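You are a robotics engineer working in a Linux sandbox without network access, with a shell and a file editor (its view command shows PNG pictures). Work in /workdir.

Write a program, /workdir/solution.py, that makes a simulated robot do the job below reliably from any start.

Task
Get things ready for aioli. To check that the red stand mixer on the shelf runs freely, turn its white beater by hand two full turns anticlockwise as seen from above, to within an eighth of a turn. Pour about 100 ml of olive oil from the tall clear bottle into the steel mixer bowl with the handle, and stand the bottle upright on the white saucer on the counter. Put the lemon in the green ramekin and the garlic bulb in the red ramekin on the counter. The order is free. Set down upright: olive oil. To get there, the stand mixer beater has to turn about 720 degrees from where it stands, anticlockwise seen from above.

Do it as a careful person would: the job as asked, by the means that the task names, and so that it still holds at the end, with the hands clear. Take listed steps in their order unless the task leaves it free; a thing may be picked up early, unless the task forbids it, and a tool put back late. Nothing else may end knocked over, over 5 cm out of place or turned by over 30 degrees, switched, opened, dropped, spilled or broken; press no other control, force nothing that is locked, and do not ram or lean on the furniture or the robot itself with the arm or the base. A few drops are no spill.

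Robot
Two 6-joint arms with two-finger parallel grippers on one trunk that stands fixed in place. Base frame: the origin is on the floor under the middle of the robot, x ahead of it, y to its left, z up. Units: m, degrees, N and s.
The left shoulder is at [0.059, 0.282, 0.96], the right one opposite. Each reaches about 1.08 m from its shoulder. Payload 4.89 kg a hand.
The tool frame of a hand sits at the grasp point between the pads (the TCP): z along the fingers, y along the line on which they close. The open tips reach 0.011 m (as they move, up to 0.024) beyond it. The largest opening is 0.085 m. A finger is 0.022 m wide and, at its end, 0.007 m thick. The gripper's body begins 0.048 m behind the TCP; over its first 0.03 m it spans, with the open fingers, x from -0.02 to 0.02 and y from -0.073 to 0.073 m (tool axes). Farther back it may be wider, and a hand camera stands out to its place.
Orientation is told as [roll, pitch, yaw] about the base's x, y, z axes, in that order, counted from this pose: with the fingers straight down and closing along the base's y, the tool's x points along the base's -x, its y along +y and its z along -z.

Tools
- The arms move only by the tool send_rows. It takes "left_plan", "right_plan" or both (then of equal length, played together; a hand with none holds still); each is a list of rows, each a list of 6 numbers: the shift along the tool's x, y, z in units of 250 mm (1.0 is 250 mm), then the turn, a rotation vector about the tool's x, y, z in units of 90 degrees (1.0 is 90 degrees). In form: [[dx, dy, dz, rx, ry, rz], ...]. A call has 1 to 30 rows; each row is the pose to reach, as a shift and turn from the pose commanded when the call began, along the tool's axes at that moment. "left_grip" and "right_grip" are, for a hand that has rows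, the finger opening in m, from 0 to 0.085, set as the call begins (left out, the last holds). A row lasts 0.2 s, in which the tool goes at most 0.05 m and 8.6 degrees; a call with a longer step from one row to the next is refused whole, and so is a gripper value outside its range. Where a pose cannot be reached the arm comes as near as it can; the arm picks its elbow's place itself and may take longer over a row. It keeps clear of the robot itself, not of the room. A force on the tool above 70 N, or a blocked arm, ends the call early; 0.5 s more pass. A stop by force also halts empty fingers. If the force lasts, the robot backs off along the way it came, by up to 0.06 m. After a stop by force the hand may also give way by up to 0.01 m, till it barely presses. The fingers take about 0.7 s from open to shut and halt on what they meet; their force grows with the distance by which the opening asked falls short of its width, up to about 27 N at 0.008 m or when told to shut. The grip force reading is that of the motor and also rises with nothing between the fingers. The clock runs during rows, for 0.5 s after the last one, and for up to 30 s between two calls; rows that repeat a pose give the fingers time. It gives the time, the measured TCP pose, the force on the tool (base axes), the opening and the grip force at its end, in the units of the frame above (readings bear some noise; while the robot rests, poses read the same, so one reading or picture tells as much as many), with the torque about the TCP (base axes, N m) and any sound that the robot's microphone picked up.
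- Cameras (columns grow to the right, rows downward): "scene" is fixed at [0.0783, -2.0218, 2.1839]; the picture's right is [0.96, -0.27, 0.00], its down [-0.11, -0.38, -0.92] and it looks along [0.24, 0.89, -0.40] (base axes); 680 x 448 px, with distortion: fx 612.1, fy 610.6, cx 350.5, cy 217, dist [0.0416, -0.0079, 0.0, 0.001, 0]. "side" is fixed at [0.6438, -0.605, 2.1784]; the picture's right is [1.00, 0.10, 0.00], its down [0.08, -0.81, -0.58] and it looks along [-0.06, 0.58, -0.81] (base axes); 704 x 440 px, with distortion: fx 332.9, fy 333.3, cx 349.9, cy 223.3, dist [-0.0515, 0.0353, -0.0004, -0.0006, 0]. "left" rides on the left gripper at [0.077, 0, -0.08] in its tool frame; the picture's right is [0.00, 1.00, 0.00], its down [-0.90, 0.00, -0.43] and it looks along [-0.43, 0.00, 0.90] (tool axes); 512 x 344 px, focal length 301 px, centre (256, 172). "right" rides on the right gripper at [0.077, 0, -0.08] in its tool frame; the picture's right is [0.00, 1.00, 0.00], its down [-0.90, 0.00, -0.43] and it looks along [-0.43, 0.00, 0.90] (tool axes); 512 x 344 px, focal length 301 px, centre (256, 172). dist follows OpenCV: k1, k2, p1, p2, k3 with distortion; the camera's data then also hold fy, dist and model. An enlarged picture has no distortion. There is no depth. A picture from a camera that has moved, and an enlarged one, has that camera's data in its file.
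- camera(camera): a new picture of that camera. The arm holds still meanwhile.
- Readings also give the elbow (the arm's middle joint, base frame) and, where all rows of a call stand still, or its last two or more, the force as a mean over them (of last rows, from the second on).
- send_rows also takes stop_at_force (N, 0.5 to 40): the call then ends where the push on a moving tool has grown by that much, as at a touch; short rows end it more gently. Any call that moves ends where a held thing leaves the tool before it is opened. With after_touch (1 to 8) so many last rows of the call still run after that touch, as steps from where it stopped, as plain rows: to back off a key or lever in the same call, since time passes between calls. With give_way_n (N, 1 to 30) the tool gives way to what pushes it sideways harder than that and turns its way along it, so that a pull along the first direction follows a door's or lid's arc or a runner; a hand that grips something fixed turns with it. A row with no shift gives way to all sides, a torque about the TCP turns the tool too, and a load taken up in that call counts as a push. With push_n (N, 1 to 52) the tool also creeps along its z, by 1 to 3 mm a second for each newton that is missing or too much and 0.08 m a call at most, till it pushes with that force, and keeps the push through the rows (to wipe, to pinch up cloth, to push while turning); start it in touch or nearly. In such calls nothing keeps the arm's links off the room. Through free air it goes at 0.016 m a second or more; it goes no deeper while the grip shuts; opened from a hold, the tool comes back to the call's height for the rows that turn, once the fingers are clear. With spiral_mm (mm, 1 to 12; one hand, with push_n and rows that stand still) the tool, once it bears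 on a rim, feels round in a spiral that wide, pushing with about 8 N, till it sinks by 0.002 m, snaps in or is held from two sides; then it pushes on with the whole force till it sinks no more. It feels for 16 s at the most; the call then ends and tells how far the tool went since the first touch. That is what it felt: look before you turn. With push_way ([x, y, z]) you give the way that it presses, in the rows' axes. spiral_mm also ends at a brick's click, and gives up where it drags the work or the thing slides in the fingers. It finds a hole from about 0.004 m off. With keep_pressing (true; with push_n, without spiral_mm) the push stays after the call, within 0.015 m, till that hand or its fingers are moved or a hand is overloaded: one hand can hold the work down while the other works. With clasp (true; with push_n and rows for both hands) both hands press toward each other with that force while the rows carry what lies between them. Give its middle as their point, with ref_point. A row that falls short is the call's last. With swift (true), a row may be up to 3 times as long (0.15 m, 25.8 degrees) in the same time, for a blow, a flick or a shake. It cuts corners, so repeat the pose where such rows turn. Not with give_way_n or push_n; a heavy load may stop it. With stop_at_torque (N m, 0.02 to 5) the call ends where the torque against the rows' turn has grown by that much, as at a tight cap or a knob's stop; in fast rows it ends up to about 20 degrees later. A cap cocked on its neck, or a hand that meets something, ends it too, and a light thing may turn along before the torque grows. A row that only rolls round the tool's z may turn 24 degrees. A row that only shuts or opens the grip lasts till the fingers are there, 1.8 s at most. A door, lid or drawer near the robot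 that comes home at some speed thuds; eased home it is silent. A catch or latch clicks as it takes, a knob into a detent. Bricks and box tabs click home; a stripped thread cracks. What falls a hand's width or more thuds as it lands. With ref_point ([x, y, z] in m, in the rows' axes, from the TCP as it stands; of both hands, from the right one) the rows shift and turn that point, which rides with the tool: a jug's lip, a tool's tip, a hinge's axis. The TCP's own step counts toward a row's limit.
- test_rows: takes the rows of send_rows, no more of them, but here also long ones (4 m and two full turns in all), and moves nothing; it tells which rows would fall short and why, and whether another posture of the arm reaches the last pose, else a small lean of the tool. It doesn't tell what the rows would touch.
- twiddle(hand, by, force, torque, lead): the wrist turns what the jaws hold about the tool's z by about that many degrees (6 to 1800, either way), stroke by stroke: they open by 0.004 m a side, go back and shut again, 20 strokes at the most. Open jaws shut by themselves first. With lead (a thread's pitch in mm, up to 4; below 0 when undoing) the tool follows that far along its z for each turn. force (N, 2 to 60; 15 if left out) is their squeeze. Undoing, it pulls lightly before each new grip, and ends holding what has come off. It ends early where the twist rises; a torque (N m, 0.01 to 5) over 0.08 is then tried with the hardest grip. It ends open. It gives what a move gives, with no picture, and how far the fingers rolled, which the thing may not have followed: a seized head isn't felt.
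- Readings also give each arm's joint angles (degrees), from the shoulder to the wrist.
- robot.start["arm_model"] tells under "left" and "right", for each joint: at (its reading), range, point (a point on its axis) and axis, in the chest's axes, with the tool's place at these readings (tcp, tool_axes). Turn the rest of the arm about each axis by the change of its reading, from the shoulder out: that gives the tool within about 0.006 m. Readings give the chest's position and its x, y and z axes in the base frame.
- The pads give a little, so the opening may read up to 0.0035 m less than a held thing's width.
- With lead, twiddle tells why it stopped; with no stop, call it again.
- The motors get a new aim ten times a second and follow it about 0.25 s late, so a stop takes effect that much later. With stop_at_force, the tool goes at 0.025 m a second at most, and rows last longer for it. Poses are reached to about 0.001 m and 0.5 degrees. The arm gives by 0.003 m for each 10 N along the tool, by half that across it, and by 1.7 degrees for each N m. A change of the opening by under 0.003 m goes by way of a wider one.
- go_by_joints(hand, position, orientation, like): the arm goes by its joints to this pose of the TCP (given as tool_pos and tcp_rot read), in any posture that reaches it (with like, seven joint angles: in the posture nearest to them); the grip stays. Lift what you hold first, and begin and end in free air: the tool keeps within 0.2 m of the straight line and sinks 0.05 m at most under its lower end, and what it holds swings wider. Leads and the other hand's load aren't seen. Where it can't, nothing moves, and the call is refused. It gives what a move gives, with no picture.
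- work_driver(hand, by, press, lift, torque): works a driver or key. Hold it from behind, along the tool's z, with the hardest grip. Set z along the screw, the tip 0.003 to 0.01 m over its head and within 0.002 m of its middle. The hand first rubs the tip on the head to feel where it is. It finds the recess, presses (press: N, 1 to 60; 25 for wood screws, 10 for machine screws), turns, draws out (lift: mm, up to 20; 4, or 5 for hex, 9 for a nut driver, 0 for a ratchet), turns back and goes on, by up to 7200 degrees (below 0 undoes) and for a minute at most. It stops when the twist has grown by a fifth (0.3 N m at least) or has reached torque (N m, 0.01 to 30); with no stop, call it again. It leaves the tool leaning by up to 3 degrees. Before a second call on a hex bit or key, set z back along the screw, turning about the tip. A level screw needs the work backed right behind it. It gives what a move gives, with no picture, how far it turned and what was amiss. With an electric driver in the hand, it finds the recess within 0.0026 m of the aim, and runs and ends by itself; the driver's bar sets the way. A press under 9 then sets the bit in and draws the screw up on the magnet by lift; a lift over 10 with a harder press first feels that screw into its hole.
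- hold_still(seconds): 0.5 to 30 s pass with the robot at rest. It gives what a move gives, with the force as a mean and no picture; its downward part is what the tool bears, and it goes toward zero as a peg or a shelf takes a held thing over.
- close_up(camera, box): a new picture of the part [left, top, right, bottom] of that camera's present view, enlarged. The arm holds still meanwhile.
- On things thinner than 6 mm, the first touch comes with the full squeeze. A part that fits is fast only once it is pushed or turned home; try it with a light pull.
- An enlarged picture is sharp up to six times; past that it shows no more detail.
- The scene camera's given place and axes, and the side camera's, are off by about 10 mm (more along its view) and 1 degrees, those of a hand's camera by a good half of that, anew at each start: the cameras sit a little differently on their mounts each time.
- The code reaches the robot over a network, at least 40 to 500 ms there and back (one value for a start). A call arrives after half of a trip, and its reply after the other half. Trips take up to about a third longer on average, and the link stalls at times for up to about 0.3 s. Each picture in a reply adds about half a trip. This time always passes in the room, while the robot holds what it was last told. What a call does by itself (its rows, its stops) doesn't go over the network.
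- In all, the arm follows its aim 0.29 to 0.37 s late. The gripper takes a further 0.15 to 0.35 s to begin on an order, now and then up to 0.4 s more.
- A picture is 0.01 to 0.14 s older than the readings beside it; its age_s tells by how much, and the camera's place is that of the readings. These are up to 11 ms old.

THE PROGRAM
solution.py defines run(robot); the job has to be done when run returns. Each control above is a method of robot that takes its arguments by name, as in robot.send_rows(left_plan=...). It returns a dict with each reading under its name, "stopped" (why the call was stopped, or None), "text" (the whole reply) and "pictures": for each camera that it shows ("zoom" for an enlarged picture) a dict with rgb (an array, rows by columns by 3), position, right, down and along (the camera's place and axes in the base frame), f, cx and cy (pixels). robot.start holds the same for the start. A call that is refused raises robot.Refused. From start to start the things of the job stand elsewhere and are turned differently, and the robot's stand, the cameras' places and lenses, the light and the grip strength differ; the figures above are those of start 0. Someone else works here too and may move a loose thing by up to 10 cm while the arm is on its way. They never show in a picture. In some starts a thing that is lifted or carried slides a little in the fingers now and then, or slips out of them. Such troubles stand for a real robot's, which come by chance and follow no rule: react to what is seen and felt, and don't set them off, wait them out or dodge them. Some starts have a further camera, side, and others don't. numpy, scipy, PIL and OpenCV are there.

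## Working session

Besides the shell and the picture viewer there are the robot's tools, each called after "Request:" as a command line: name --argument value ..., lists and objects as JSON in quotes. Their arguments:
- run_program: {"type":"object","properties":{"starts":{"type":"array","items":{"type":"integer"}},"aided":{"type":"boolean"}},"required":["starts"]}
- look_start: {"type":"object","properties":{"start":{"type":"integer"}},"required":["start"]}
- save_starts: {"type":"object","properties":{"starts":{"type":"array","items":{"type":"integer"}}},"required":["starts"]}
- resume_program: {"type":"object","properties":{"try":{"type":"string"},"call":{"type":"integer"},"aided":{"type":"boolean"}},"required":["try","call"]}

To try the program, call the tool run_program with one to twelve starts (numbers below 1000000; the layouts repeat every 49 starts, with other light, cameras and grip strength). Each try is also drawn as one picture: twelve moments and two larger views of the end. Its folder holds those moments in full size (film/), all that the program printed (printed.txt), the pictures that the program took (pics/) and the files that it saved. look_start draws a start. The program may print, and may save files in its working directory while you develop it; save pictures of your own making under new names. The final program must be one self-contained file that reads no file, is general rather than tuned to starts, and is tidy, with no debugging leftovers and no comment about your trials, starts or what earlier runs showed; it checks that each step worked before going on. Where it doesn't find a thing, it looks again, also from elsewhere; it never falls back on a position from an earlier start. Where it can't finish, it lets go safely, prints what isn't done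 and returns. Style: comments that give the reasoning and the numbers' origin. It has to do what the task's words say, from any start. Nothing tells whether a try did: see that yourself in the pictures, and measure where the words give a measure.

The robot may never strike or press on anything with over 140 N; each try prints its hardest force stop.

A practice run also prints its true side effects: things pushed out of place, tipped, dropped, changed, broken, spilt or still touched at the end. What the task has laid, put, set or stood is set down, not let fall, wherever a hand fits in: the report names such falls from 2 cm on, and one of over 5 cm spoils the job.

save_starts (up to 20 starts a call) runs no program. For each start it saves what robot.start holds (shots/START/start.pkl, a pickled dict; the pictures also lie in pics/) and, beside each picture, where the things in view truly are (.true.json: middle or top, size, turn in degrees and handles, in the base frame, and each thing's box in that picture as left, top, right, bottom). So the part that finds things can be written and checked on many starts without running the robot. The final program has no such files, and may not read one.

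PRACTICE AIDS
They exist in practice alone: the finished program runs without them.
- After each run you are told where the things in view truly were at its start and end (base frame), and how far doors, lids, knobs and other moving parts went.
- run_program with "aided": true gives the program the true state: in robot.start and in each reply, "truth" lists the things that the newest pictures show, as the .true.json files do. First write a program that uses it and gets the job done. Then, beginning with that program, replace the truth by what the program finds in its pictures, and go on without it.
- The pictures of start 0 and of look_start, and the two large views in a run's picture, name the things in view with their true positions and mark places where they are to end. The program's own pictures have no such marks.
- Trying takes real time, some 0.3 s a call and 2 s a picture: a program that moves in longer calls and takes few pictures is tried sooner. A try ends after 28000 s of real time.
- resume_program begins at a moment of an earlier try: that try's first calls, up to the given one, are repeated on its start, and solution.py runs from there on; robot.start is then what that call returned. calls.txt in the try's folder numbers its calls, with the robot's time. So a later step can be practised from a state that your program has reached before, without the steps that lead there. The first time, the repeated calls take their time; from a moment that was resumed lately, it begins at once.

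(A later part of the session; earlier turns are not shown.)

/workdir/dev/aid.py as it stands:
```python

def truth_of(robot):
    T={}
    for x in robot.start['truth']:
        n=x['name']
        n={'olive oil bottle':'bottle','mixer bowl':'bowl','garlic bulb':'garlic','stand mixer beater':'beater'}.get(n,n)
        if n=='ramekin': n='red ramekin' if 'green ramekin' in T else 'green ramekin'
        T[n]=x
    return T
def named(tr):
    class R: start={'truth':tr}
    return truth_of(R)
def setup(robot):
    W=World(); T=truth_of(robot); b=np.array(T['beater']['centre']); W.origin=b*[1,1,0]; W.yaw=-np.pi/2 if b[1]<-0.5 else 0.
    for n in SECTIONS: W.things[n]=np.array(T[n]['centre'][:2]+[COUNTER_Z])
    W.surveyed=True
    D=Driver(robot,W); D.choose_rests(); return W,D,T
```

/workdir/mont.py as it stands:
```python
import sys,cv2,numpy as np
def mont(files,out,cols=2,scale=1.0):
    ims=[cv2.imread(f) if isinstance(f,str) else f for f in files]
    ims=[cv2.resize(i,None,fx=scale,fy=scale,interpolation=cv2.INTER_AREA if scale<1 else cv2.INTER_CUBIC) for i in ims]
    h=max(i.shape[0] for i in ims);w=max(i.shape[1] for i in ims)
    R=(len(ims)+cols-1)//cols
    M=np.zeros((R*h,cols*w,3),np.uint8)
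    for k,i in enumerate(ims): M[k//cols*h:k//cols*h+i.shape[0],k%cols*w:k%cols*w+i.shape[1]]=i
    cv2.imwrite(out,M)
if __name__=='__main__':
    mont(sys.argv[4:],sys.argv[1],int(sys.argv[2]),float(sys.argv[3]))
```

```bash
cd /workdir/dev; cat parts/p1_geometry.py
```

```text
"""Get things ready for aioli.

The kitchen's furniture is known by its measures, but not where the robot stands in it, nor
where the loose things are: both are found in the pictures. Every move is planned with a
model of the arms against that furniture and those things, so either arm may do any step.

Units are m, N, s and radians. "Base" is the robot's frame. "Room" has its origin on the floor
under the beater's axis, u into the tiled wall and v to the left along it.
"""
import cv2
import numpy as np
from scipy import ndimage, optimize
from scipy.spatial.transform import Rotation

rad = np.radians
UP = np.array([0.0, 0.0, 1.0])
HANDS = ("left", "right")


class Stuck(Exception):
    """A step cannot go on as planned."""


def unit(v):
    return v / np.linalg.norm(v, axis=-1, keepdims=True)


def dot(a, b):
    return np.einsum("...i,...i->...", a, b)


def level(angle):
    """Horizontal unit vectors at these headings."""
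    angle = np.asarray(angle, float)
    return np.stack([np.cos(angle), np.sin(angle), np.zeros_like(angle)], -1)


def turn(axis, angle):
    """Rotation matrices about a unit axis."""
    vector = np.asarray(axis, float) * np.asarray(angle, float)[..., None]
    return Rotation.from_rotvec(vector.reshape(-1, 3)).as_matrix().reshape(vector.shape + (3,))


def tool_axes(y, z):
    """Tool orientations from the closing line y and the fingers' direction z."""
    y, z = np.broadcast_arrays(y, z)
    return np.stack([np.cross(y, z), y, z], -1)


def mesh(*values):
    """All combinations of the values, as one flat array for each."""
    return [m.ravel() for m in np.meshgrid(*values, indexing="ij")]


def wrap(angle, period=2 * np.pi):
    return (angle + period / 2) % period - period / 2


# ------------------------------------------------------------------------------- the arms
# Link lengths from robot.start["arm_model"]. The formulas are those of the right arm; the left
# is its mirror image in y.
SHOULDER = np.array([0.06, -0.42, 0.96])
UPPER_ARM, FOREARM, WRIST_ASIDE, WRIST_AHEAD, WRIST_TO_TCP = 0.425, 0.392, 0.134, 0.1, 0.242
MIRROR = {"right": np.array([1.0, 1.0, 1.0]), "left": np.array([1.0, -1.0, 1.0])}
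FINGERS_DOWN = np.diag([-1.0, 1.0, -1.0])
# The joints' ranges less a margin. The elbow and the fifth joint also keep off their straight
# positions, so that rows of tool poses lead the arm through one and the same posture.
JOINT_LOW = rad([-160, -85, 10, -58, 16, -167])
JOINT_HIGH = rad([160, 104, 158, 265, 149, 167])
# How far a joint's turn moves the hand, roughly (m per radian): the measure of a path's length.
JOINT_WEIGHT = np.array([0.7, 0.7, 0.55, 0.3, 0.3, 0.15])
OPEN = 0.085
CAMERA_IN_TOOL = np.array([0.077, 0.0, -0.08])
CAMERA_AXES = np.array([(0, 1, 0), (-0.9028, 0, -0.43), (-0.43, 0, 0.9028)])  # right, down, along


def forward(hand, q):
    """TCP positions, tool axes and the links (as capsules: end, end, radius) for joints q."""
    q1, q2, q3, q4, q5, q6 = np.moveaxis(np.asarray(q, float), -1, 0)
    out, aside = level(q1), level(q1 + np.pi / 2)

    def leaning(angle):
        return np.sin(angle)[..., None] * out + np.cos(angle)[..., None] * UP

    shoulder = SHOULDER + 0 * out
    elbow = shoulder + UPPER_ARM * leaning(q2)
    wrist1 = elbow + FOREARM * leaning(q2 + q3)
    ahead = leaning(q2 + q3 - q4 + np.pi / 2)
    wrist2 = wrist1 + WRIST_ASIDE * aside
    wrist3 = wrist2 + WRIST_AHEAD * ahead
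    z = np.cos(q5)[..., None] * aside + np.sin(q5)[..., None] * np.cross(aside, ahead)
    y = np.sin(q6)[..., None] * ahead + np.cos(q6)[..., None] * np.cross(ahead, z)
    # Radii of the housings as seen in the pictures, with 5 mm to spare.
    links = [(shoulder - 0.14 * UP, shoulder + 0.01 * UP, 0.07),
             (shoulder, shoulder + 0.15 * aside, 0.07),
             (shoulder + 0.138 * aside, elbow + 0.138 * aside, 0.058),
             (elbow + 0.15 * aside, elbow + 0.01 * aside, 0.068),
             (elbow + 0.007 * aside, wrist1 + 0.007 * aside, 0.048),
             (wrist1 - 0.025 * aside, wrist2, 0.048),
             (wrist2 - 0.025 * ahead, wrist3, 0.048),
             (wrist3 - 0.025 * z, wrist3 + 0.14 * z, 0.046)]
    m = MIRROR[hand]
    return ((wrist3 + WRIST_TO_TCP * z) * m, tool_axes(y * m * m[1], z * m),
            [(a * m, b * m, r) for a, b, r in links])


def inverse(hand, p, axes):
    """Joints for tool poses, in the elbow-up posture of the start; NaN where there are none."""
    m = MIRROR[hand]
    y, z = axes[..., 1] * m * m[1], axes[..., 2] * m
    reach = p * m - WRIST_TO_TCP * z - SHOULDER
    with np.errstate(invalid="ignore", divide="ignore"):
        q1 = (np.arctan2(reach[..., 1], reach[..., 0])
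              - np.arcsin(WRIST_ASIDE / np.hypot(reach[..., 0], reach[..., 1])))
        out, aside = level(q1), level(q1 + np.pi / 2)
        q5 = np.arccos(dot(z, aside))
        pitch = np.arctan2(-dot(z, out), -z[..., 2])
        ahead = np.cos(pitch)[..., None] * out - np.sin(pitch)[..., None] * UP
        q6 = np.arctan2(dot(y, ahead), dot(y, np.cross(ahead, z)))
        reach = reach - WRIST_AHEAD * ahead
        r, h = dot(reach, out), reach[..., 2]
        q3 = np.arccos((r * r + h * h - UPPER_ARM ** 2 - FOREARM ** 2) / (2 * UPPER_ARM * FOREARM))
        q2 = np.arctan2(r, h) - np.arctan2(FOREARM * np.sin(q3), UPPER_ARM + FOREARM * np.cos(q3))
    middle = (JOINT_LOW[3] + JOINT_HIGH[3]) / 2
    q = np.stack([wrap(q1), q2, q3, wrap(q2 + q3 - pitch - middle) + middle, q5, q6], -1)
    q[~np.all((q >= JOINT_LOW) & (q <= JOINT_HIGH), -1)] = np.nan
    return q


def finger_reach(opening):
    """How far the tips stand beyond the TCP: 11 mm open, 24 mm shut, on an arc between."""
    return 0.024 - 0.013 * (opening / OPEN) ** 2


def hand_balls(opening):
    """The gripper as balls (x, y, z, radius) in the tool frame."""
    half, tip = opening / 2, finger_reach(opening)
    balls = [(0, 0, -0.085, 0.04),  # palm
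             (0.086, 0, -0.095, 0.019), (0.06, 0, -0.11, 0.012),  # camera and its stalk
             (-0.042, 0, -0.095, 0.027)]  # the box on the back of the hand
    for s in (-1, 1):
        balls += [(0, s * (0.03 + 0.55 * half), -0.063, 0.023),  # knuckle
                  (0, s * (half + 0.014), tip - 0.048, 0.016)]
        # A finger's end is 22 by 7 mm: small balls along its two edges.
        balls += [(x, s * (half + r), tip - back, r) for x in (-0.0075, 0.0075)
                  for back, r in ((0.0035, 0.0035), (0.013, 0.004), (0.024, 0.0055))]
    return np.array(balls)


def to_segment(points, a, b):
    """Distances from points to segments."""
    along = b - a
    t = np.clip(dot(points - a, along) / np.maximum(dot(along, along), 1e-12), 0, 1)
    off = points - a - t[..., None] * along
    return np.sqrt(dot(off, off))


# ---------------------------------------------------------------------------- the kitchen
# Measures of the fixed furniture in the room frame, triangulated from hand-camera pictures.
COUNTER_Z = 0.87
COUNTER_U, COUNTER_V = (-0.42, 0.26), (-1.6, 0.315)
SINKS = [(-0.25, -0.045, -0.255, -0.015), (-0.27, 0.095, -1.075, -0.465)]  # u, u, v, v
SHELF_U, SHELF_Z = -0.063, 1.344
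BAY_V = (-0.283, 0.23)
ROOM_BOXES = np.array([  # u, u, v, v, z, z
    (COUNTER_U[0], 1, -3, 1, 0, COUNTER_Z),  # the counter comes first
    (COUNTER_U[1], 1, -3, 1, 0, 3),  # tiled wall
    (-3, 1, 0.30, 1, 0, 3),  # window wall with its frames
    (-3, 0.1, 0.265, 1, 0.985, 1.09),  # sill and window handle
    (SHELF_U, 1, -3, 1, SHELF_Z, 1.39),  # lowest shelf board
    (SHELF_U, 1, -3, BAY_V[0], SHELF_Z, 3), (SHELF_U, 1, BAY_V[1], 1, SHELF_Z, 3),
    (SHELF_U, 1, -3, 1, 1.84, 3), (0.075, 1, -3, 1, SHELF_Z, 3),  # around the mixer's bay
    (-0.115, 1, -0.115, 0.115, 1.385, 1.43),  # the mixer's foot
    (-0.045, 1, -0.06, 0.06, 1.605, 1.8), (-0.115, 1, -0.06, 0.06, 1.65, 1.8),  # head, handle
    (-0.05, 1, 0.12, 0.23, 1.39, 1.445),  # its plug
    (0.03, 1, -0.283, -0.09, 1.39, 1.5),  # the spare bowl beside it
    (-0.12, 1, -1.4, -1.1, 0, 1.06)])  # soap and sponge
ROOM_RODS = [  # end, end, radius
    ((0.05, 0.117, 0.87), (0.05, 0.117, 1.13), 0.062),  # paper towels
    ((-0.046, -0.135, 0.87), (-0.046, -0.135, 0.925), 0.026),  # drinking water tap
    ((-0.046, -0.135, 0.92), (-0.046, -0.135, 1.05), 0.013),
    ((-0.055, -0.135, 1.06), (-0.085, -0.135, 1.082), 0.018),
    ((-0.105, -0.135, 1.082), (-0.135, -0.135, 1.06), 0.018),
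    ((-0.145, -0.135, 1.05), (-0.145, -0.135, 0.985), 0.015),
    ((-0.046, -0.135, 0.92), (-0.046, -0.19, 0.92), 0.016),  # its lever
    ((-0.046, -0.187, 0.92), (-0.046, -0.2, 1.01), 0.009),
    ((0.2, -0.79, 0.87), (0.2, -0.79, 1.2), 0.04),  # mixer tap
    ((0.2, -0.79, 0.93), (0.2, -0.87, 1.0), 0.035),
    ((0.2, -0.79, 1.2), (0.03, -0.79, 1.2), 0.05),
    ((0.012, -0.79, 1.2), (0.012, -0.79, 1.06), 0.025)]
# The robot's own table and camera mast, in the base frame.
TABLE = np.array([(-0.16, 0.2, -0.57, 0.57, 0, 0.81)])
MAST = [((-0.1, 0, 0.8), (-0.1, 0, 1.5), 0.05), ((-0.07, 0, 1.55), (-0.02, 0, 1.54), 0.09)]

# The loose things, all taken as round about an upright axis.
BOTTLE_PROFILE = np.array([  # height over its foot, radius
    (0.0, 0.0345), (0.105, 0.0345), (0.125, 0.031), (0.145, 0.027), (0.165, 0.023),
    (0.183, 0.018), (0.195, 0.013), (0.238, 0.013), (0.24, 0.017), (0.257, 0.016),
    (0.262, 0.004), (0.305, 0.004)])
BOTTLE_HEIGHT = BOTTLE_PROFILE[-1, 0]
BOWL_RADIUS, BOWL_RIM_Z = 0.1, 1.02
SAUCER_RADIUS, SAUCER_RIM_Z, SAUCER_FLOOR_Z = 0.088, 0.895, 0.883
RAMEKIN_RADIUS, RAMEKIN_RIM_Z, RAMEKIN_FLOOR_Z = 0.046, 0.922, 0.881
FRUIT_SIZE = {"lemon": (0.084, 0.058, 0.057), "garlic": (0.056, 0.056, 0.051)}
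RAMEKIN_WALL = [((0.0435, 0.87), (0.0435, 0.9195), 0.003)]
SECTIONS = {  # strokes (radius, z) to (radius, z) with a thickness, turned about the axis
    "bottle": [((0, 0.87), (0, 0.98), 0.035), ((0, 0.98), (0, 1.03), 0.027),
               ((0, 1.03), (0, 1.12), 0.018), ((0, 1.12), (0, 1.172), 0.006)],
    "bowl": [((0.06, 0.88), (0.095, 0.95), 0.004), ((0.095, 0.95), (0.1, 1.017), 0.004),
             ((0.115, 0.945), (0.118, 0.99), 0.012)],  # the handle, wherever it points
    "saucer": [((0, 0.88), (0.083, 0.889), 0.006)],
    "green ramekin": RAMEKIN_WALL, "red ramekin": RAMEKIN_WALL,
    "lemon": [((0, 0.899), (0.013, 0.899), 0.029)],
    "garlic": [((0, 0.895), (0, 0.896), 0.028)]}


def to_boxes(points, boxes):
    """Distance from points to the nearest of some boxes (below 0 inside)."""
    nearest = np.inf
    x, y, z = (np.ascontiguousarray(points[..., i]) for i in range(3))
    for x0, x1, y0, y1, z0, z1 in boxes:
        dx, dy, dz = np.maximum(x0 - x, x - x1), np.maximum(y0 - y, y - y1), np.maximum(z0 - z, z - z1)
        outside = np.sqrt(np.maximum(dx, 0) ** 2 + np.maximum(dy, 0) ** 2 + np.maximum(dz, 0) ** 2)
        nearest = np.minimum(nearest, outside + np.minimum(np.maximum(np.maximum(dx, dy), dz), 0))
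    return nearest


class World:
    """What is known so far: the room's place, the things' places and the state of the arms."""

    def __init__(self):
        self.origin, self.yaw = np.zeros(3), 0.0
        self.things = {}  # name: the point on the counter under its middle
        self.joints = {}
        self.opening = dict.fromkeys(HANDS, OPEN)
        self.load = dict.fromkeys(HANDS)  # balls, in the tool frame, of what a hand holds
        self.mounts = {}  # how each hand's camera sits off its given place
        self.surveyed = False

    def to_room(self, p):
        return (p - self.origin) @ turn(UP, self.yaw)

    def to_base(self, p):
        return np.asarray(p, float) @ turn(UP, self.yaw).T + self.origin

    def distance(self, points, skip=()):
        """Distance from points to the furniture and to the things that are not skipped."""
        room = self.to_room(points)
        d = to_boxes(room, ROOM_BOXES[1:] if "counter" in skip else ROOM_BOXES)
        for a, b, r in ROOM_RODS:
            d = np.minimum(d, to_segment(room, np.array(a), np.array(b)) - r)
        if "beater" not in skip:
            d = np.minimum(d, to_segment(room, 1.5 * UP, 1.56 * UP) - 0.06)
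        if not self.surveyed and "unknown" not in skip:
            # Until the tall things are found, they may stand anywhere on the counter.
            d = np.minimum(d, to_boxes(room, [(COUNTER_U[0], 1, -3, 1, 0, COUNTER_Z + BOTTLE_HEIGHT)]))
        for name, at in self.things.items():
            if name not in skip:
                flat = np.stack([np.hypot(points[..., 0] - at[0], points[..., 1] - at[1]),
                                 points[..., 2] - at[2] + COUNTER_Z], -1)
                for a, b, r in SECTIONS[name]:
                    d = np.minimum(d, to_segment(flat, np.array(a), np.array(b)) - r)
        return d

    def body(self, hand):
        """Capsules around an arm as it stands, with its hand and load."""
        p, axes, links = forward(hand, self.joints[hand])
        balls = [(0, y, z, 0.035) for y in (-0.045, 0.045) for z in (-0.06, -0.01)] + [(0.07, 0, -0.095, 0.035)]
        if self.load[hand] is not None:
            balls += list(self.load[hand])
        return links + [(p + axes @ b[:3], p + axes @ b[:3], b[3]) for b in map(np.array, balls)]

    def to_robot(self, points, hand):
        """Distance from points to the robot's table, its mast and the arm other than this."""
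        d = to_boxes(points, TABLE)
        for a, b, r in MAST + self.body(other(hand)):
            d = np.minimum(d, to_segment(points, np.asarray(a), np.asarray(b)) - r)
        return d

    def gap(self, hand, q, skip=(), opening=None, load=False):
        """For each set of joints, how near the arm, hand and load come to anything (-1: no pose)."""
        q = np.asarray(q, float)
        flat = q.reshape(-1, 6)
        result = np.full(len(flat), -1.0)
        valid = np.flatnonzero(~np.isnan(flat[:, 0]))
        balls = hand_balls(self.opening[hand] if opening is None else opening)
        load = self.load[hand] if load is False else load
        if load is not None:
            balls = np.vstack([balls, load])
        for i in range(0, len(valid), 400):  # in portions that fit the processor's cache
            p, axes, links = forward(hand, flat[valid[i:i + 400]])
            centres, radii = [], []
            for (a, b, r), count in zip(links[2:], (7, 3, 9, 4, 4, 5)):
                centres.append(a[:, None] + np.linspace(0, 1, count)[:, None] * (b - a)[:, None])
                radii += [r] * count
            centres.append(p[:, None] + balls[:, :3] @ np.swapaxes(axes, 1, 2))
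            centres, radii = np.concatenate(centres, 1), np.concatenate([radii, balls[:, 3]])
            d = np.minimum(self.distance(centres, skip), self.to_robot(centres, hand)) - radii
            # The arm against itself: from the wrist on (ball 19) against the trunk and the upper
            # arm, and from the last wrist link on (ball 27) against the forearm.
            for link, first in ((0, 19), (1, 19), (2, 23), (4, 28)):
                a, b, r = links[link]
                own = to_segment(centres[:, first:], a[:, None], b[:, None]) - r - radii[first:]
                d[:, first:] = np.minimum(d[:, first:], own)
            result[valid[i:i + 400]] = d.min(1)
        return result.reshape(q.shape[:-1])


def other(hand):
    return "left" if hand == "right" else "right"


def find_path(start, goal, is_free, draw, weight, rng):
    """A polyline through free states (RRT-Connect, then shortened), or None."""

    def line(a, b):
        count = int(np.linalg.norm((b - a) * weight) / 0.012) + 2
        return a + np.linspace(0, 1, count)[1:, None] * (b - a)

    def grow(tree, target, limit):
        nodes, parents = tree
        near = int(np.argmin(np.linalg.norm((np.array(nodes) - target) * weight, axis=1)))
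        states = line(nodes[near], target)
        free = is_free(states[:limit])
        count = len(free) if free.all() else int(np.argmin(free))
        if count:
            nodes.append(states[count - 1])
            parents.append(near)
        return count, count == len(states)

    def branch(tree):
        chain, i = [], len(tree[0]) - 1
        while i >= 0:
            chain.append(tree[0][i])
            i = tree[1][i]
        return chain

    if is_free(line(start, goal)).all():
        return np.array([start, goal])
    trees = ([start], [-1]), ([goal], [-1])
    for attempt in range(700):
        this, that = trees[attempt % 2], trees[1 - attempt % 2]
        if grow(this, draw(), 20)[0] and grow(that, this[0][-1], None)[1]:
            break
    else:
        return None
    path = branch(trees[0])[::-1] + branch(trees[1])[1:]
    for _ in range(40):
        if len(path) < 3:
            break
        i, j = np.sort(rng.choice(len(path) - 1, 2, replace=False))
        a, b = (path[k] + rng.random() * (path[k + 1] - path[k]) for k in (i, j))
        if is_free(line(a, b)).all():
            path = path[:i + 1] + [a, b] + path[j + 1:]


def densify(path, weight):
    """The states along a polyline, some 4 mm apart."""
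    length = np.concatenate([[0], np.cumsum(np.linalg.norm(np.diff(path, axis=0) * weight, axis=1))])
    s = np.linspace(0, length[-1], int(length[-1] / 0.004) + 2)
    return np.stack([np.interp(s, length, column) for column in path.T], -1)
```

```bash
cd /workdir/dev; cat parts/p2_vision.py; cat data.py util.py sheet.py
```

```text
# --------------------------------------------------------------------------------- seeing
class View:
    """A picture with its camera: where points appear in it, and where the robot hides them."""

    def __init__(self, picture, world, hand=None):
        self.hand, self.rgb, self.cache = hand, picture["rgb"], {}
        # Pixel numbers count from the middle of the first pixel here, not from its corner.
        self.focal = np.array([picture["f"], picture.get("fy", picture["f"])])
        self.middle = np.array([picture["cx"], picture["cy"]]) - 0.5
        if "dist" in picture:
            lens = np.array([[self.focal[0], 0, self.middle[0]], [0, self.focal[1], self.middle[1]], [0, 0, 1]])
            self.rgb = cv2.undistort(self.rgb, lens, np.array(picture["dist"]))
        self.given = np.array(picture["position"]), np.array([picture[k] for k in ("right", "down", "along")])
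        self.balls = [(p, r) for h in HANDS for a, b, r in world.body(h)[:8 if h == hand else None]
                      for p in np.linspace(a, b, int(np.linalg.norm(b - a) / r) + 2)]
        self.balls += [(p, r) for a, b, r in MAST for p in np.linspace(a, b, 15)]
        if hand:
            own = hand_balls(world.opening[hand])[4:]
            if world.load[hand] is not None:
                own = np.vstack([own, world.load[hand]])
            in_camera = (own[:, :3] - CAMERA_IN_TOOL) @ CAMERA_AXES.T
            self.balls += zip(self.given[0] + in_camera @ self.given[1], own[:, 3] + 0.003)
        self.mount(world.mounts.get(hand, np.zeros(6)))

    def mount(self, error):
        """Correct the camera's place by a shift and a rotation vector along its own axes."""
        position, axes = self.given
        self.eye = position + error[:3] @ axes
        self.axes = Rotation.from_rotvec(error[3:]).as_matrix().T @ axes
        rays = self.rays(4)
        centres = np.array([p for p, r in self.balls]) - self.eye
        radii = np.array([r for p, r in self.balls])
        along = rays @ centres.T
        self.free = ~((along > 0) & (dot(centres, centres) - along ** 2 < radii ** 2)).any(-1)

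    def rays(self, step):
        """Unit rays through the middles of blocks of step by step pixels."""
        rows, columns = (np.arange(n // step) * step + (step - 1) / 2 for n in self.rgb.shape[:2])
        flat = (np.stack(np.meshgrid(columns, rows), -1) - self.middle) / self.focal
        return unit(flat @ self.axes[:2] + self.axes[2])

    def project(self, points):
        """Pixels (column, row) of points, and whether the picture shows what is there."""
        local = (points - self.eye) @ self.axes.T
        pixels = local[..., :2] / np.maximum(local[..., 2:], 1e-3) * self.focal + self.middle
        block = np.clip(pixels / 4, 0, np.array(self.free.shape[::-1]) - 1).astype(int)
        inside = ((pixels > 2) & (pixels < np.array(self.rgb.shape[1::-1]) - 3)).all(-1)
        return pixels, inside & (local[..., 2] > 0.02) & self.free[block[..., 1], block[..., 0]]

    def edges(self, blur):
        """Edges as vectors of up to unit length at twice their direction, so that sides don't count."""
        if blur not in self.cache:
            # Logarithms make a step independent of the exposure; the 12 keeps the grain of dark parts down.
            logs = cv2.GaussianBlur(np.log(self.rgb + np.float32(12)), (0, 0), 0.7)
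            down, across = np.gradient(logs, axis=(0, 1))
            xx, xy, yy = (cv2.GaussianBlur((a * b).mean(2), (0, 0), 0.7)
                          for a, b in ((across, across), (across, down), (down, down)))
            field = np.dstack([yy - xx, -2 * xy]) / (xx + yy + 0.06 ** 2)[..., None]
            self.cache[blur] = cv2.GaussianBlur(field, (0, 0), blur) if blur else field
        return self.cache[blur]


def sample(image, pixels):
    flat = pixels.reshape(-1, pixels.shape[-2], 2).astype(np.float32)
    return cv2.remap(image, flat, None, cv2.INTER_LINEAR).reshape(pixels.shape[:-1] + image.shape[2:])


def along_edges(field, a, b):
    """How well short strokes from pixels a to pixels b lie along a picture's edges (-1 to 1)."""
    x, y = np.moveaxis(b - a, -1, 0)
    edge = sample(field, (a + b) / 2)
    return (edge[..., 0] * (x * x - y * y) + edge[..., 1] * 2 * x * y) / (x * x + y * y + 1e-9)


def strokes(corners, count):
    """The starts and ends of short strokes along straight lines between pairs of corners."""
    corners = np.asarray(corners, float)
    points = np.linspace(corners[:, 0], corners[:, 1], count + 1)
    return np.array([points[:-1].reshape(-1, 3), points[1:].reshape(-1, 3)])


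def optimise(score, start, spread, rounds=8, count=200):
    """Parameters near start with the best score, which takes many at once (cross-entropy method)."""
    rng = np.random.default_rng(0)
    mean, scatter = np.asarray(start, float), np.diag(np.square(spread))
    for _ in range(rounds):
        tries = np.vstack([mean, rng.multivariate_normal(mean, scatter, count)])
        best = tries[np.argsort(score(tries))[-count // 10:]]
        mean, scatter = best.mean(0), 0.15 * scatter + np.cov(best.T)
    return mean


# The edges of an open finger's pad that its camera sees, in the tool frame (m).
PAD_EDGES = np.array([[(0.011, 0.05, -0.0255), (0.011, 0.05, 0.007)], [(0.011, 0.044, -0.0255), (0.011, 0.044, 0.007)],
                      [(0.011, 0.0445, -0.0265), (0.011, 0.0495, -0.0265)], [(0.01, 0.0435, 0.0103), (0.01, 0.049, 0.0103)],
                      [(0.007, 0.0425, 0.011), (-0.007, 0.0425, 0.011)], [(-0.011, 0.0425, 0.006), (-0.011, 0.0425, -0.02)]])


def find_mount(views):
    """How a hand's camera sits off its given place, from the open fingers in its pictures."""
    pads = (strokes(np.vstack([PAD_EDGES, PAD_EDGES * [1, -1, 1]]), 8) - CAMERA_IN_TOOL) @ CAMERA_AXES.T
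    doubt = np.array([0.004, 0.004, 0.009, *rad([0.4, 0.4, 0.4])])  # as stated for these cameras

    def score(errors, field):
        local = (pads[:, None] - errors[:, None, :3]) @ Rotation.from_rotvec(errors[:, 3:]).as_matrix()
        pixels = local[..., :2] / local[..., 2:] * views[0].focal + views[0].middle
        return along_edges(field, *pixels).mean(-1) - 0.002 * ((errors / doubt) ** 2).sum(-1)

    error = np.zeros(6)
    for blur, share in ((2.5, 1.2), (0, 0.3)):
        # What lies behind the fingers differs from picture to picture and averages out.
        field = np.mean([view.edges(blur) for view in views], 0)
        error = optimise(lambda errors: score(errors, field), error, share * doubt, 14, 1000)
    return error
import glob,pickle,json,sys,time,warnings,numpy as np,cv2
warnings.simplefilter('ignore'); np.set_printoptions(precision=3,suppress=True,linewidth=170)
sys.path.insert(0,'/workdir'); from mont import mont
for f in('p1_geometry','p2_vision','p3_driver'): exec(compile(open(f'/workdir/dev/parts/{f}.py').read(),f,'exec'))
exec(open('/workdir/dev/aid.py').read())
RUNS=[r for r in sorted(glob.glob('/workdir/runs/01[01]_*')) if not r.endswith('start23')]
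def start_world(st):
    W=World()
    for h in HANDS: W.joints[h]=rad(np.delete(st[h+'_joint angles'],2)); W.opening[h]=min(st[h+'_gripper_width'],OPEN)
    return W
def load_run(r,keep=lambda e:True):
    d=pickle.load(open(r+'/views.pkl','rb')); st=d['start']; W=start_world(st); W.origin,W.yaw=d['origin'],d['yaw']; V=[]; T=named(st['truth'])
    for h in HANDS:
        v=View(st['pictures'][h],W,h); v.tag='start'; v.truth=dict(T); v.opening=W.opening[h]; v.loaded=False; v.index=-1; V.append(v)
    for i,e in enumerate(d['log']):
        T=dict(T); T.update(e['truth'])
        if not keep(e): continue
        W.joints,W.opening,W.load=e['joints'],e['opening'],e['load']
        v=View(e['pic'],W,e['hand']); v.tag=e['tag']; v.truth=T; v.shown=set(e['truth']); v.opening=e['opening'][e['hand']]; v.loaded=e['load'][e['hand']] is not None; v.index=i; V.append(v)
    return W,V,st
def bgr(v,g=1): return np.ascontiguousarray((255*(v.rgb[:,:,::-1]/255)**g).astype('u1'))
def dots(im,px,c=(0,255,0),s=1):
    for p in np.reshape(px,(-1,2)): cv2.circle(im,tuple(np.round((p+.5)*s-.5).astype(int)),1 if s>1 else 0,c,-1)
def mounted(r,keep=lambda e:True,fresh=False):
    W,V,st=load_run(r,keep); f='/tmp/mount_'+r.split('/')[-1]+'.pkl'
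    try:
        assert not fresh; M=pickle.load(open(f,'rb'))
    except Exception:
        M={h:find_mount([v for v in V if v.hand==h and v.opening>0.084 and not v.loaded][:6]) for h in HANDS}; pickle.dump(M,open(f,'wb'))
    W.mounts=M
    for v in V: v.mount(M[v.hand]); v.cache={}
    return W,V,st
def untouched(v,st0,n): return n in v.truth and n in st0 and np.linalg.norm(np.array(v.truth[n]['centre'])-st0[n]['centre'])<0.0015
import pickle,json,numpy as np,cv2,glob,os,sys
sys.path.insert(0,'/workdir')
from mont import mont
def load(s):
    d=pickle.load(open(f'/workdir/shots/{s}/start.pkl','rb'))
    t=json.load(open(f'/workdir/shots/{s}/pics/000_scene.true.json'))['things']
    b=np.array(t[0]['centre'][:2]+[0]); yaw=-np.pi/2 if b[1]<-0.5 else 0
    R=np.array([[np.cos(yaw),-np.sin(yaw),0],[np.sin(yaw),np.cos(yaw),0],[0,0,1]])
    return d,t,b,R
def loadpic(png):
    c=json.load(open(png[:-4]+'.json'))
    c={k:(np.array(v) if isinstance(v,list) else v) for k,v in c.items()}
    c['rgb']=cv2.imread(png)[:,:,::-1].copy(); return c
def proj(c,P):
    d=np.asarray(P,float)-c['position']; z=d@c['along']; zz=np.maximum(z,1e-3)
    x=d@c['right']/zz; y=d@c['down']/zz
    if 'dist' in c:
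        k1,k2,p1,p2,k3=c['dist']; r2=np.minimum(x*x+y*y,2.5); k=1+k1*r2+k2*r2**2+k3*r2**3
        x,y=x*k+2*p1*x*y+p2*(r2+2*x*x),y*k+p1*(r2+2*y*y)+2*p2*x*y
    return np.stack([c['cx']+c['f']*x,c['cy']+c.get('fy',c['f'])*y],-1),z
def ray(c,uv):
    uv=np.asarray(uv,float)
    x=(uv[...,0]-c['cx'])/c['f']; y=(uv[...,1]-c['cy'])/c.get('fy',c['f'])
    if 'dist' in c:
        p=cv2.undistortPoints(np.stack([x,y],-1).reshape(-1,1,2),np.eye(3),np.array(c['dist'])).reshape(uv.shape); x,y=p[...,0],p[...,1]
    return x[...,None]*c['right']+y[...,None]*c['down']+c['along']
def onplane(c,uv,ax,val):
    r=ray(c,uv); t=(val-c['position'][ax])/r[...,ax]; return c['position']+t[...,None]*r
def sample(c,P):
    uv,z=proj(c,P); h,w=c['rgb'].shape[:2]
    im=cv2.remap(c['rgb'],(uv[...,0]-.5).astype('f4'),(uv[...,1]-.5).astype('f4'),cv2.INTER_LINEAR).astype('f4')
    im[(z<0.05)|(uv[...,0]<1)|(uv[...,0]>w-1)|(uv[...,1]<1)|(uv[...,1]>h-1)]=np.nan
    return im
def grid(im,a0,da,b0,db,step=0.1):
    im=np.ascontiguousarray(im)
    for v in np.arange(-3,3,step):
        x=int(round((v-a0)/da)); y=int(round((v-b0)/db))
        if 0<=x<im.shape[1]: cv2.line(im,(x,0),(x,8),(0,255,255),1); cv2.putText(im,f'{v:.2f}',(x-14,20),0,0.35,(0,255,255),1)
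        if 0<=y<im.shape[0]: cv2.line(im,(0,y),(8,y),(0,255,255),1); cv2.putText(im,f'{v:.2f}',(10,y+4),0,0.35,(0,255,255),1)
        for w in np.arange(-3,3,step):
            y=int(round((w-b0)/db))
            if 0<=x<im.shape[1] and 0<=y<im.shape[0]: cv2.circle(im,(x,y),1,(255,255,0),-1)
    return im
def tri(obs):
    A=np.zeros((3,3));b=np.zeros(3)
    for c,uv in obs:
        r=ray(c,np.array(uv,float)); r/=np.linalg.norm(r); M=np.eye(3)-np.outer(r,r); A+=M; b+=M@c['position']
    P=np.linalg.solve(A,b)
    return P,[float(np.linalg.norm(proj(c,P)[0]-uv).round(1)) for c,uv in obs]
from util import *
d=pickle.load(open(sys.argv[1]+'/views.pkl','rb')); L=d['log']
idx=eval(sys.argv[2]) if len(sys.argv)>2 else range(len(L))
ims=[]
for i in idx:
    if i>=len(L): continue
    e=L[i]; im=np.ascontiguousarray(e['pic']['rgb'][:,:,::-1]); cv2.putText(im,f"{i} {e['tag']} {e['hand'][0]}",(5,335),0,0.8,(0,255,255),2); ims.append(im)
mont(ims,'/tmp/a.png',int(sys.argv[3]) if len(sys.argv)>3 else 5,float(sys.argv[4]) if len(sys.argv)>4 else 0.6); print(len(L))
```

```bash
cd /workdir/dev; cat parts/p3_driver.py
```

```text
# --------------------------------------------------------------------------------- moving
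FREE_GAP = 0.03  # kept from everything on the way through free air
# An idle arm leans back, its hand short of the counter and its camera on it.
RESTING = rad([0, -48, 115, 107, 90, 0])


class Driver:
    """Moves the arms and keeps the world's record of them up to date."""

    def __init__(self, robot, world):
        self.robot, self.world = robot, world
        self.rng = np.random.default_rng(0)
        self.readings = {}
        self.note(robot.start)
        # Rows count from the pose last commanded, not from the measured one.
        self.commanded = {hand: self.pose(hand) for hand in HANDS}
        self.rest = {}

    def note(self, reply):
        self.readings.update(reply)
        for hand in HANDS:
            self.world.joints[hand] = rad(np.delete(self.readings[hand + "_joint angles"], 2))
        return reply

    def pose(self, hand):
        rotation = Rotation.from_euler("xyz", self.readings[hand + "_tcp_rot"], degrees=True)
        return np.array(self.readings[hand + "_tool_pos"]), rotation.as_matrix() @ FINGERS_DOWN

    def width(self, hand):
        return self.readings[hand + "_gripper_width"]

    def send(self, hand, positions, axes, **options):
        """Play tool poses as rows. Returns why they were stopped, or None."""
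        for i in range(0, len(positions), 30):
            p0, axes0 = self.commanded[hand]
            p, a = positions[i:i + 30], axes[i:i + 30]
            rows = np.hstack([(p - p0) @ axes0 / 0.25,
                              Rotation.from_matrix(axes0.T @ a).as_rotvec() / (np.pi / 2)])
            reply = self.note(self.robot.send_rows(**{hand + "_plan": rows.tolist()}, **options))
            if reply["stopped"]:
                self.commanded[hand] = self.pose(hand)
                return reply["stopped"]
            self.commanded[hand] = p[-1], a[-1]
        return None

    def follow(self, hand, positions, axes, pace=1.0, **options):
        """Go along closely spaced poses, at a share of the top pace, easing in and out."""
        angles = Rotation.from_matrix(np.swapaxes(axes[:-1], 1, 2) @ axes[1:]).magnitude()
        # A row may go 0.05 m and 8.6 degrees; the rest is left for the spacing of the poses.
        steps = np.maximum(np.linalg.norm(np.diff(positions, axis=0), axis=1) / 0.04, angles / rad(6.5))
        length = np.concatenate([[0], np.cumsum(steps)]) / pace
        count = int(np.ceil(length[-1])) + 2
        share = np.cumsum(np.minimum(np.minimum(np.arange(count), np.arange(count)[::-1]) + 0.5, 2))
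        rows = np.searchsorted(length, length[-1] * share / share[-1] - 1e-9)
        rows[-1] = len(positions) - 1
        return self.send(hand, positions[rows], axes[rows], **options)

    def line(self, hand, p, axes=None, pace=1.0, **options):
        """Go straight to a pose. Returns why it was stopped, or None."""
        p0, axes0 = self.commanded[hand]
        swing = Rotation.from_matrix(axes0.T @ (axes0 if axes is None else axes)).as_rotvec()
        t = np.linspace(0, 1, 400)[:, None]
        return self.follow(hand, p0 + t * (p - p0), axes0 @ Rotation.from_rotvec(t * swing).as_matrix(),
                           pace, **options)

    def shift(self, hand, by, pace=1.0, **options):
        return self.line(hand, self.commanded[hand][0] + by, None, pace, **options)

    def grip(self, hand, opening):
        """Set the fingers and wait for them: they take up to 0.75 s to begin and 0.7 s to travel."""
        p, axes = self.commanded[hand]
        self.send(hand, np.array([p] * 6), np.array([axes] * 6), **{hand + "_grip": float(opening)})
        self.world.opening[hand] = float(np.clip(self.width(hand), 0, OPEN))
        return self.width(hand)

    def travel(self, hand, start, goal, joints_of, draw, weight, pace, skip=()):
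        """Plan and go a free way between two states, which joints_of turns into joints."""
        ends = np.array([start, goal])
        at_ends = self.world.gap(hand, joints_of(ends), skip) - 0.004
        for margin in (FREE_GAP, 0.012):

            def is_free(states):
                # Where an end lies close to something, the gap may open up gradually.
                away = np.linalg.norm((states[:, None] - ends) * weight, axis=2)
                needed = np.minimum(margin, (at_ends + 0.1 * away).min(1))
                return self.world.gap(hand, joints_of(states), skip) >= np.maximum(needed, -0.05)

            path = find_path(start, goal, is_free, draw, weight, self.rng)
            if path is not None:
                break
        else:
            raise Stuck(f"the {hand} arm finds no free way")
        q = joints_of(densify(path, weight))
        positions, axes, _ = forward(hand, q[~np.isnan(q[:, 0])])
        stopped = self.follow(hand, positions, axes, pace)
        if stopped:
            raise Stuck(stopped)
        if np.linalg.norm(self.pose(hand)[0] - positions[-1]) > 0.015:
            self.commanded[hand] = self.pose(hand)
            raise Stuck(f"the {hand} arm fell short of its goal")

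    def go(self, hand, q, pace=1.0, skip=()):
        """Take a free way to these joints."""
        self.travel(hand, self.world.joints[hand], q, lambda states: states,
                    lambda: self.rng.uniform(JOINT_LOW, JOINT_HIGH), JOINT_WEIGHT, pace, skip)

    def withdraw(self, hand):
        """If a hand starts down among the things, draw it back level over the counter's edge."""
        p, axes = self.commanded[hand]
        way = p - np.arange(0, 0.2, 0.01)[:, None] * level(self.world.yaw)
        gap = self.world.gap(hand, inverse(hand, way, np.broadcast_to(axes, (len(way), 3, 3))))
        if gap[0] < 0:
            self.grip(hand, 0.0)
            self.line(hand, way[np.argmax(np.minimum(gap, FREE_GAP))], pace=0.1)
            self.grip(hand, OPEN)

    def choose_rests(self):
        """For each arm, the roomy posture nearest to the usual resting one."""
        for hand in HANDS:
            q = RESTING + self.rng.normal(0, 1, (600, 6)) * np.linspace(0, 0.4, 600)[:, None]
            q = np.clip(q, JOINT_LOW, JOINT_HIGH)
            cost = np.linalg.norm((q - RESTING) * JOINT_WEIGHT, axis=1) - 10 * np.minimum(self.world.gap(hand, q), 0.05)
            self.rest[hand] = q[np.argmin(cost)]

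    def park(self, hand):
        if np.abs(self.world.joints[hand] - self.rest[hand]).max() > rad(3):
            self.go(hand, self.rest[hand])

    def gap_alone(self, hand, q, *args, **options):
        """The gap for these joints once the other arm is at rest."""
        idle = other(hand)
        kept, self.world.joints[idle] = self.world.joints[idle], self.rest[idle]
        gaps = self.world.gap(hand, q, *args, **options)
        self.world.joints[idle] = kept
        return gaps

    def viewpoint(self, hand, target, size, distance, elevation, skip=(), unlike=(), alone=True):
        """(cost, joints) of the best place to look at a ball of this size around a target from.

        distance and elevation are ranges for the camera; unlike are earlier places of a camera,
        from whose lines of sight this one should differ.
        """
        count = 8000
        rise = rad(self.rng.uniform(*elevation, count))[:, None]
        back = np.cos(rise) * level(self.rng.uniform(-np.pi, np.pi, count)) + np.sin(rise) * UP
        eye = target + self.rng.uniform(*distance, count)[:, None] * back
        y = unit(np.cross(back, self.rng.normal(size=(count, 3))))
        # 17 degrees off the fingers' direction is the middle of the picture's part that they leave free.
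        axes = tool_axes(y, -np.cos(rad(17)) * back - np.sin(rad(17)) * np.cross(y, back))
        q = inverse(hand, eye - axes @ CAMERA_IN_TOOL, axes)
        keep = np.flatnonzero(~np.isnan(q[:, 0]))[:1500]
        if not len(keep):
            return np.inf, None
        q, eye, back = q[keep], eye[keep], back[keep]
        gap = (self.gap_alone if alone else self.world.gap)(hand, q)
        t = np.linspace(0.15, 0.85, 12)
        sight = eye[:, None] + t[:, None] * (target - eye)[:, None]
        clear = self.world.distance(sight, tuple(skip) + ("unknown",))
        if not alone:
            clear = np.minimum(clear, self.world.to_robot(sight, hand))
        hidden = np.clip(1 - (clear / (size * t)).min(1), 0, 2)
        cost = (0.5 * np.linalg.norm((q - self.world.joints[hand]) * JOINT_WEIGHT, axis=1) + strain(q)
                + hidden + 20 * np.maximum(0.04 - gap, 0) + np.linalg.norm(eye - target, axis=1))
        for earlier in unlike:
            cost += 2 * np.maximum(rad(35) - np.arccos(np.clip(back @ unit(earlier - target), -1, 1)), 0)
        cost[gap < 0.02] = np.inf
        return cost.min(), q[np.argmin(cost)]


def strain(q):
    """A cost that is 0 in the middle of the joints' ranges and reaches 0.3 at an end."""
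    room = np.minimum(q - JOINT_LOW, JOINT_HIGH - q).min(-1)
    return np.nan_to_num(0.3 * np.maximum(1 - room / rad(20), 0), nan=9)
```

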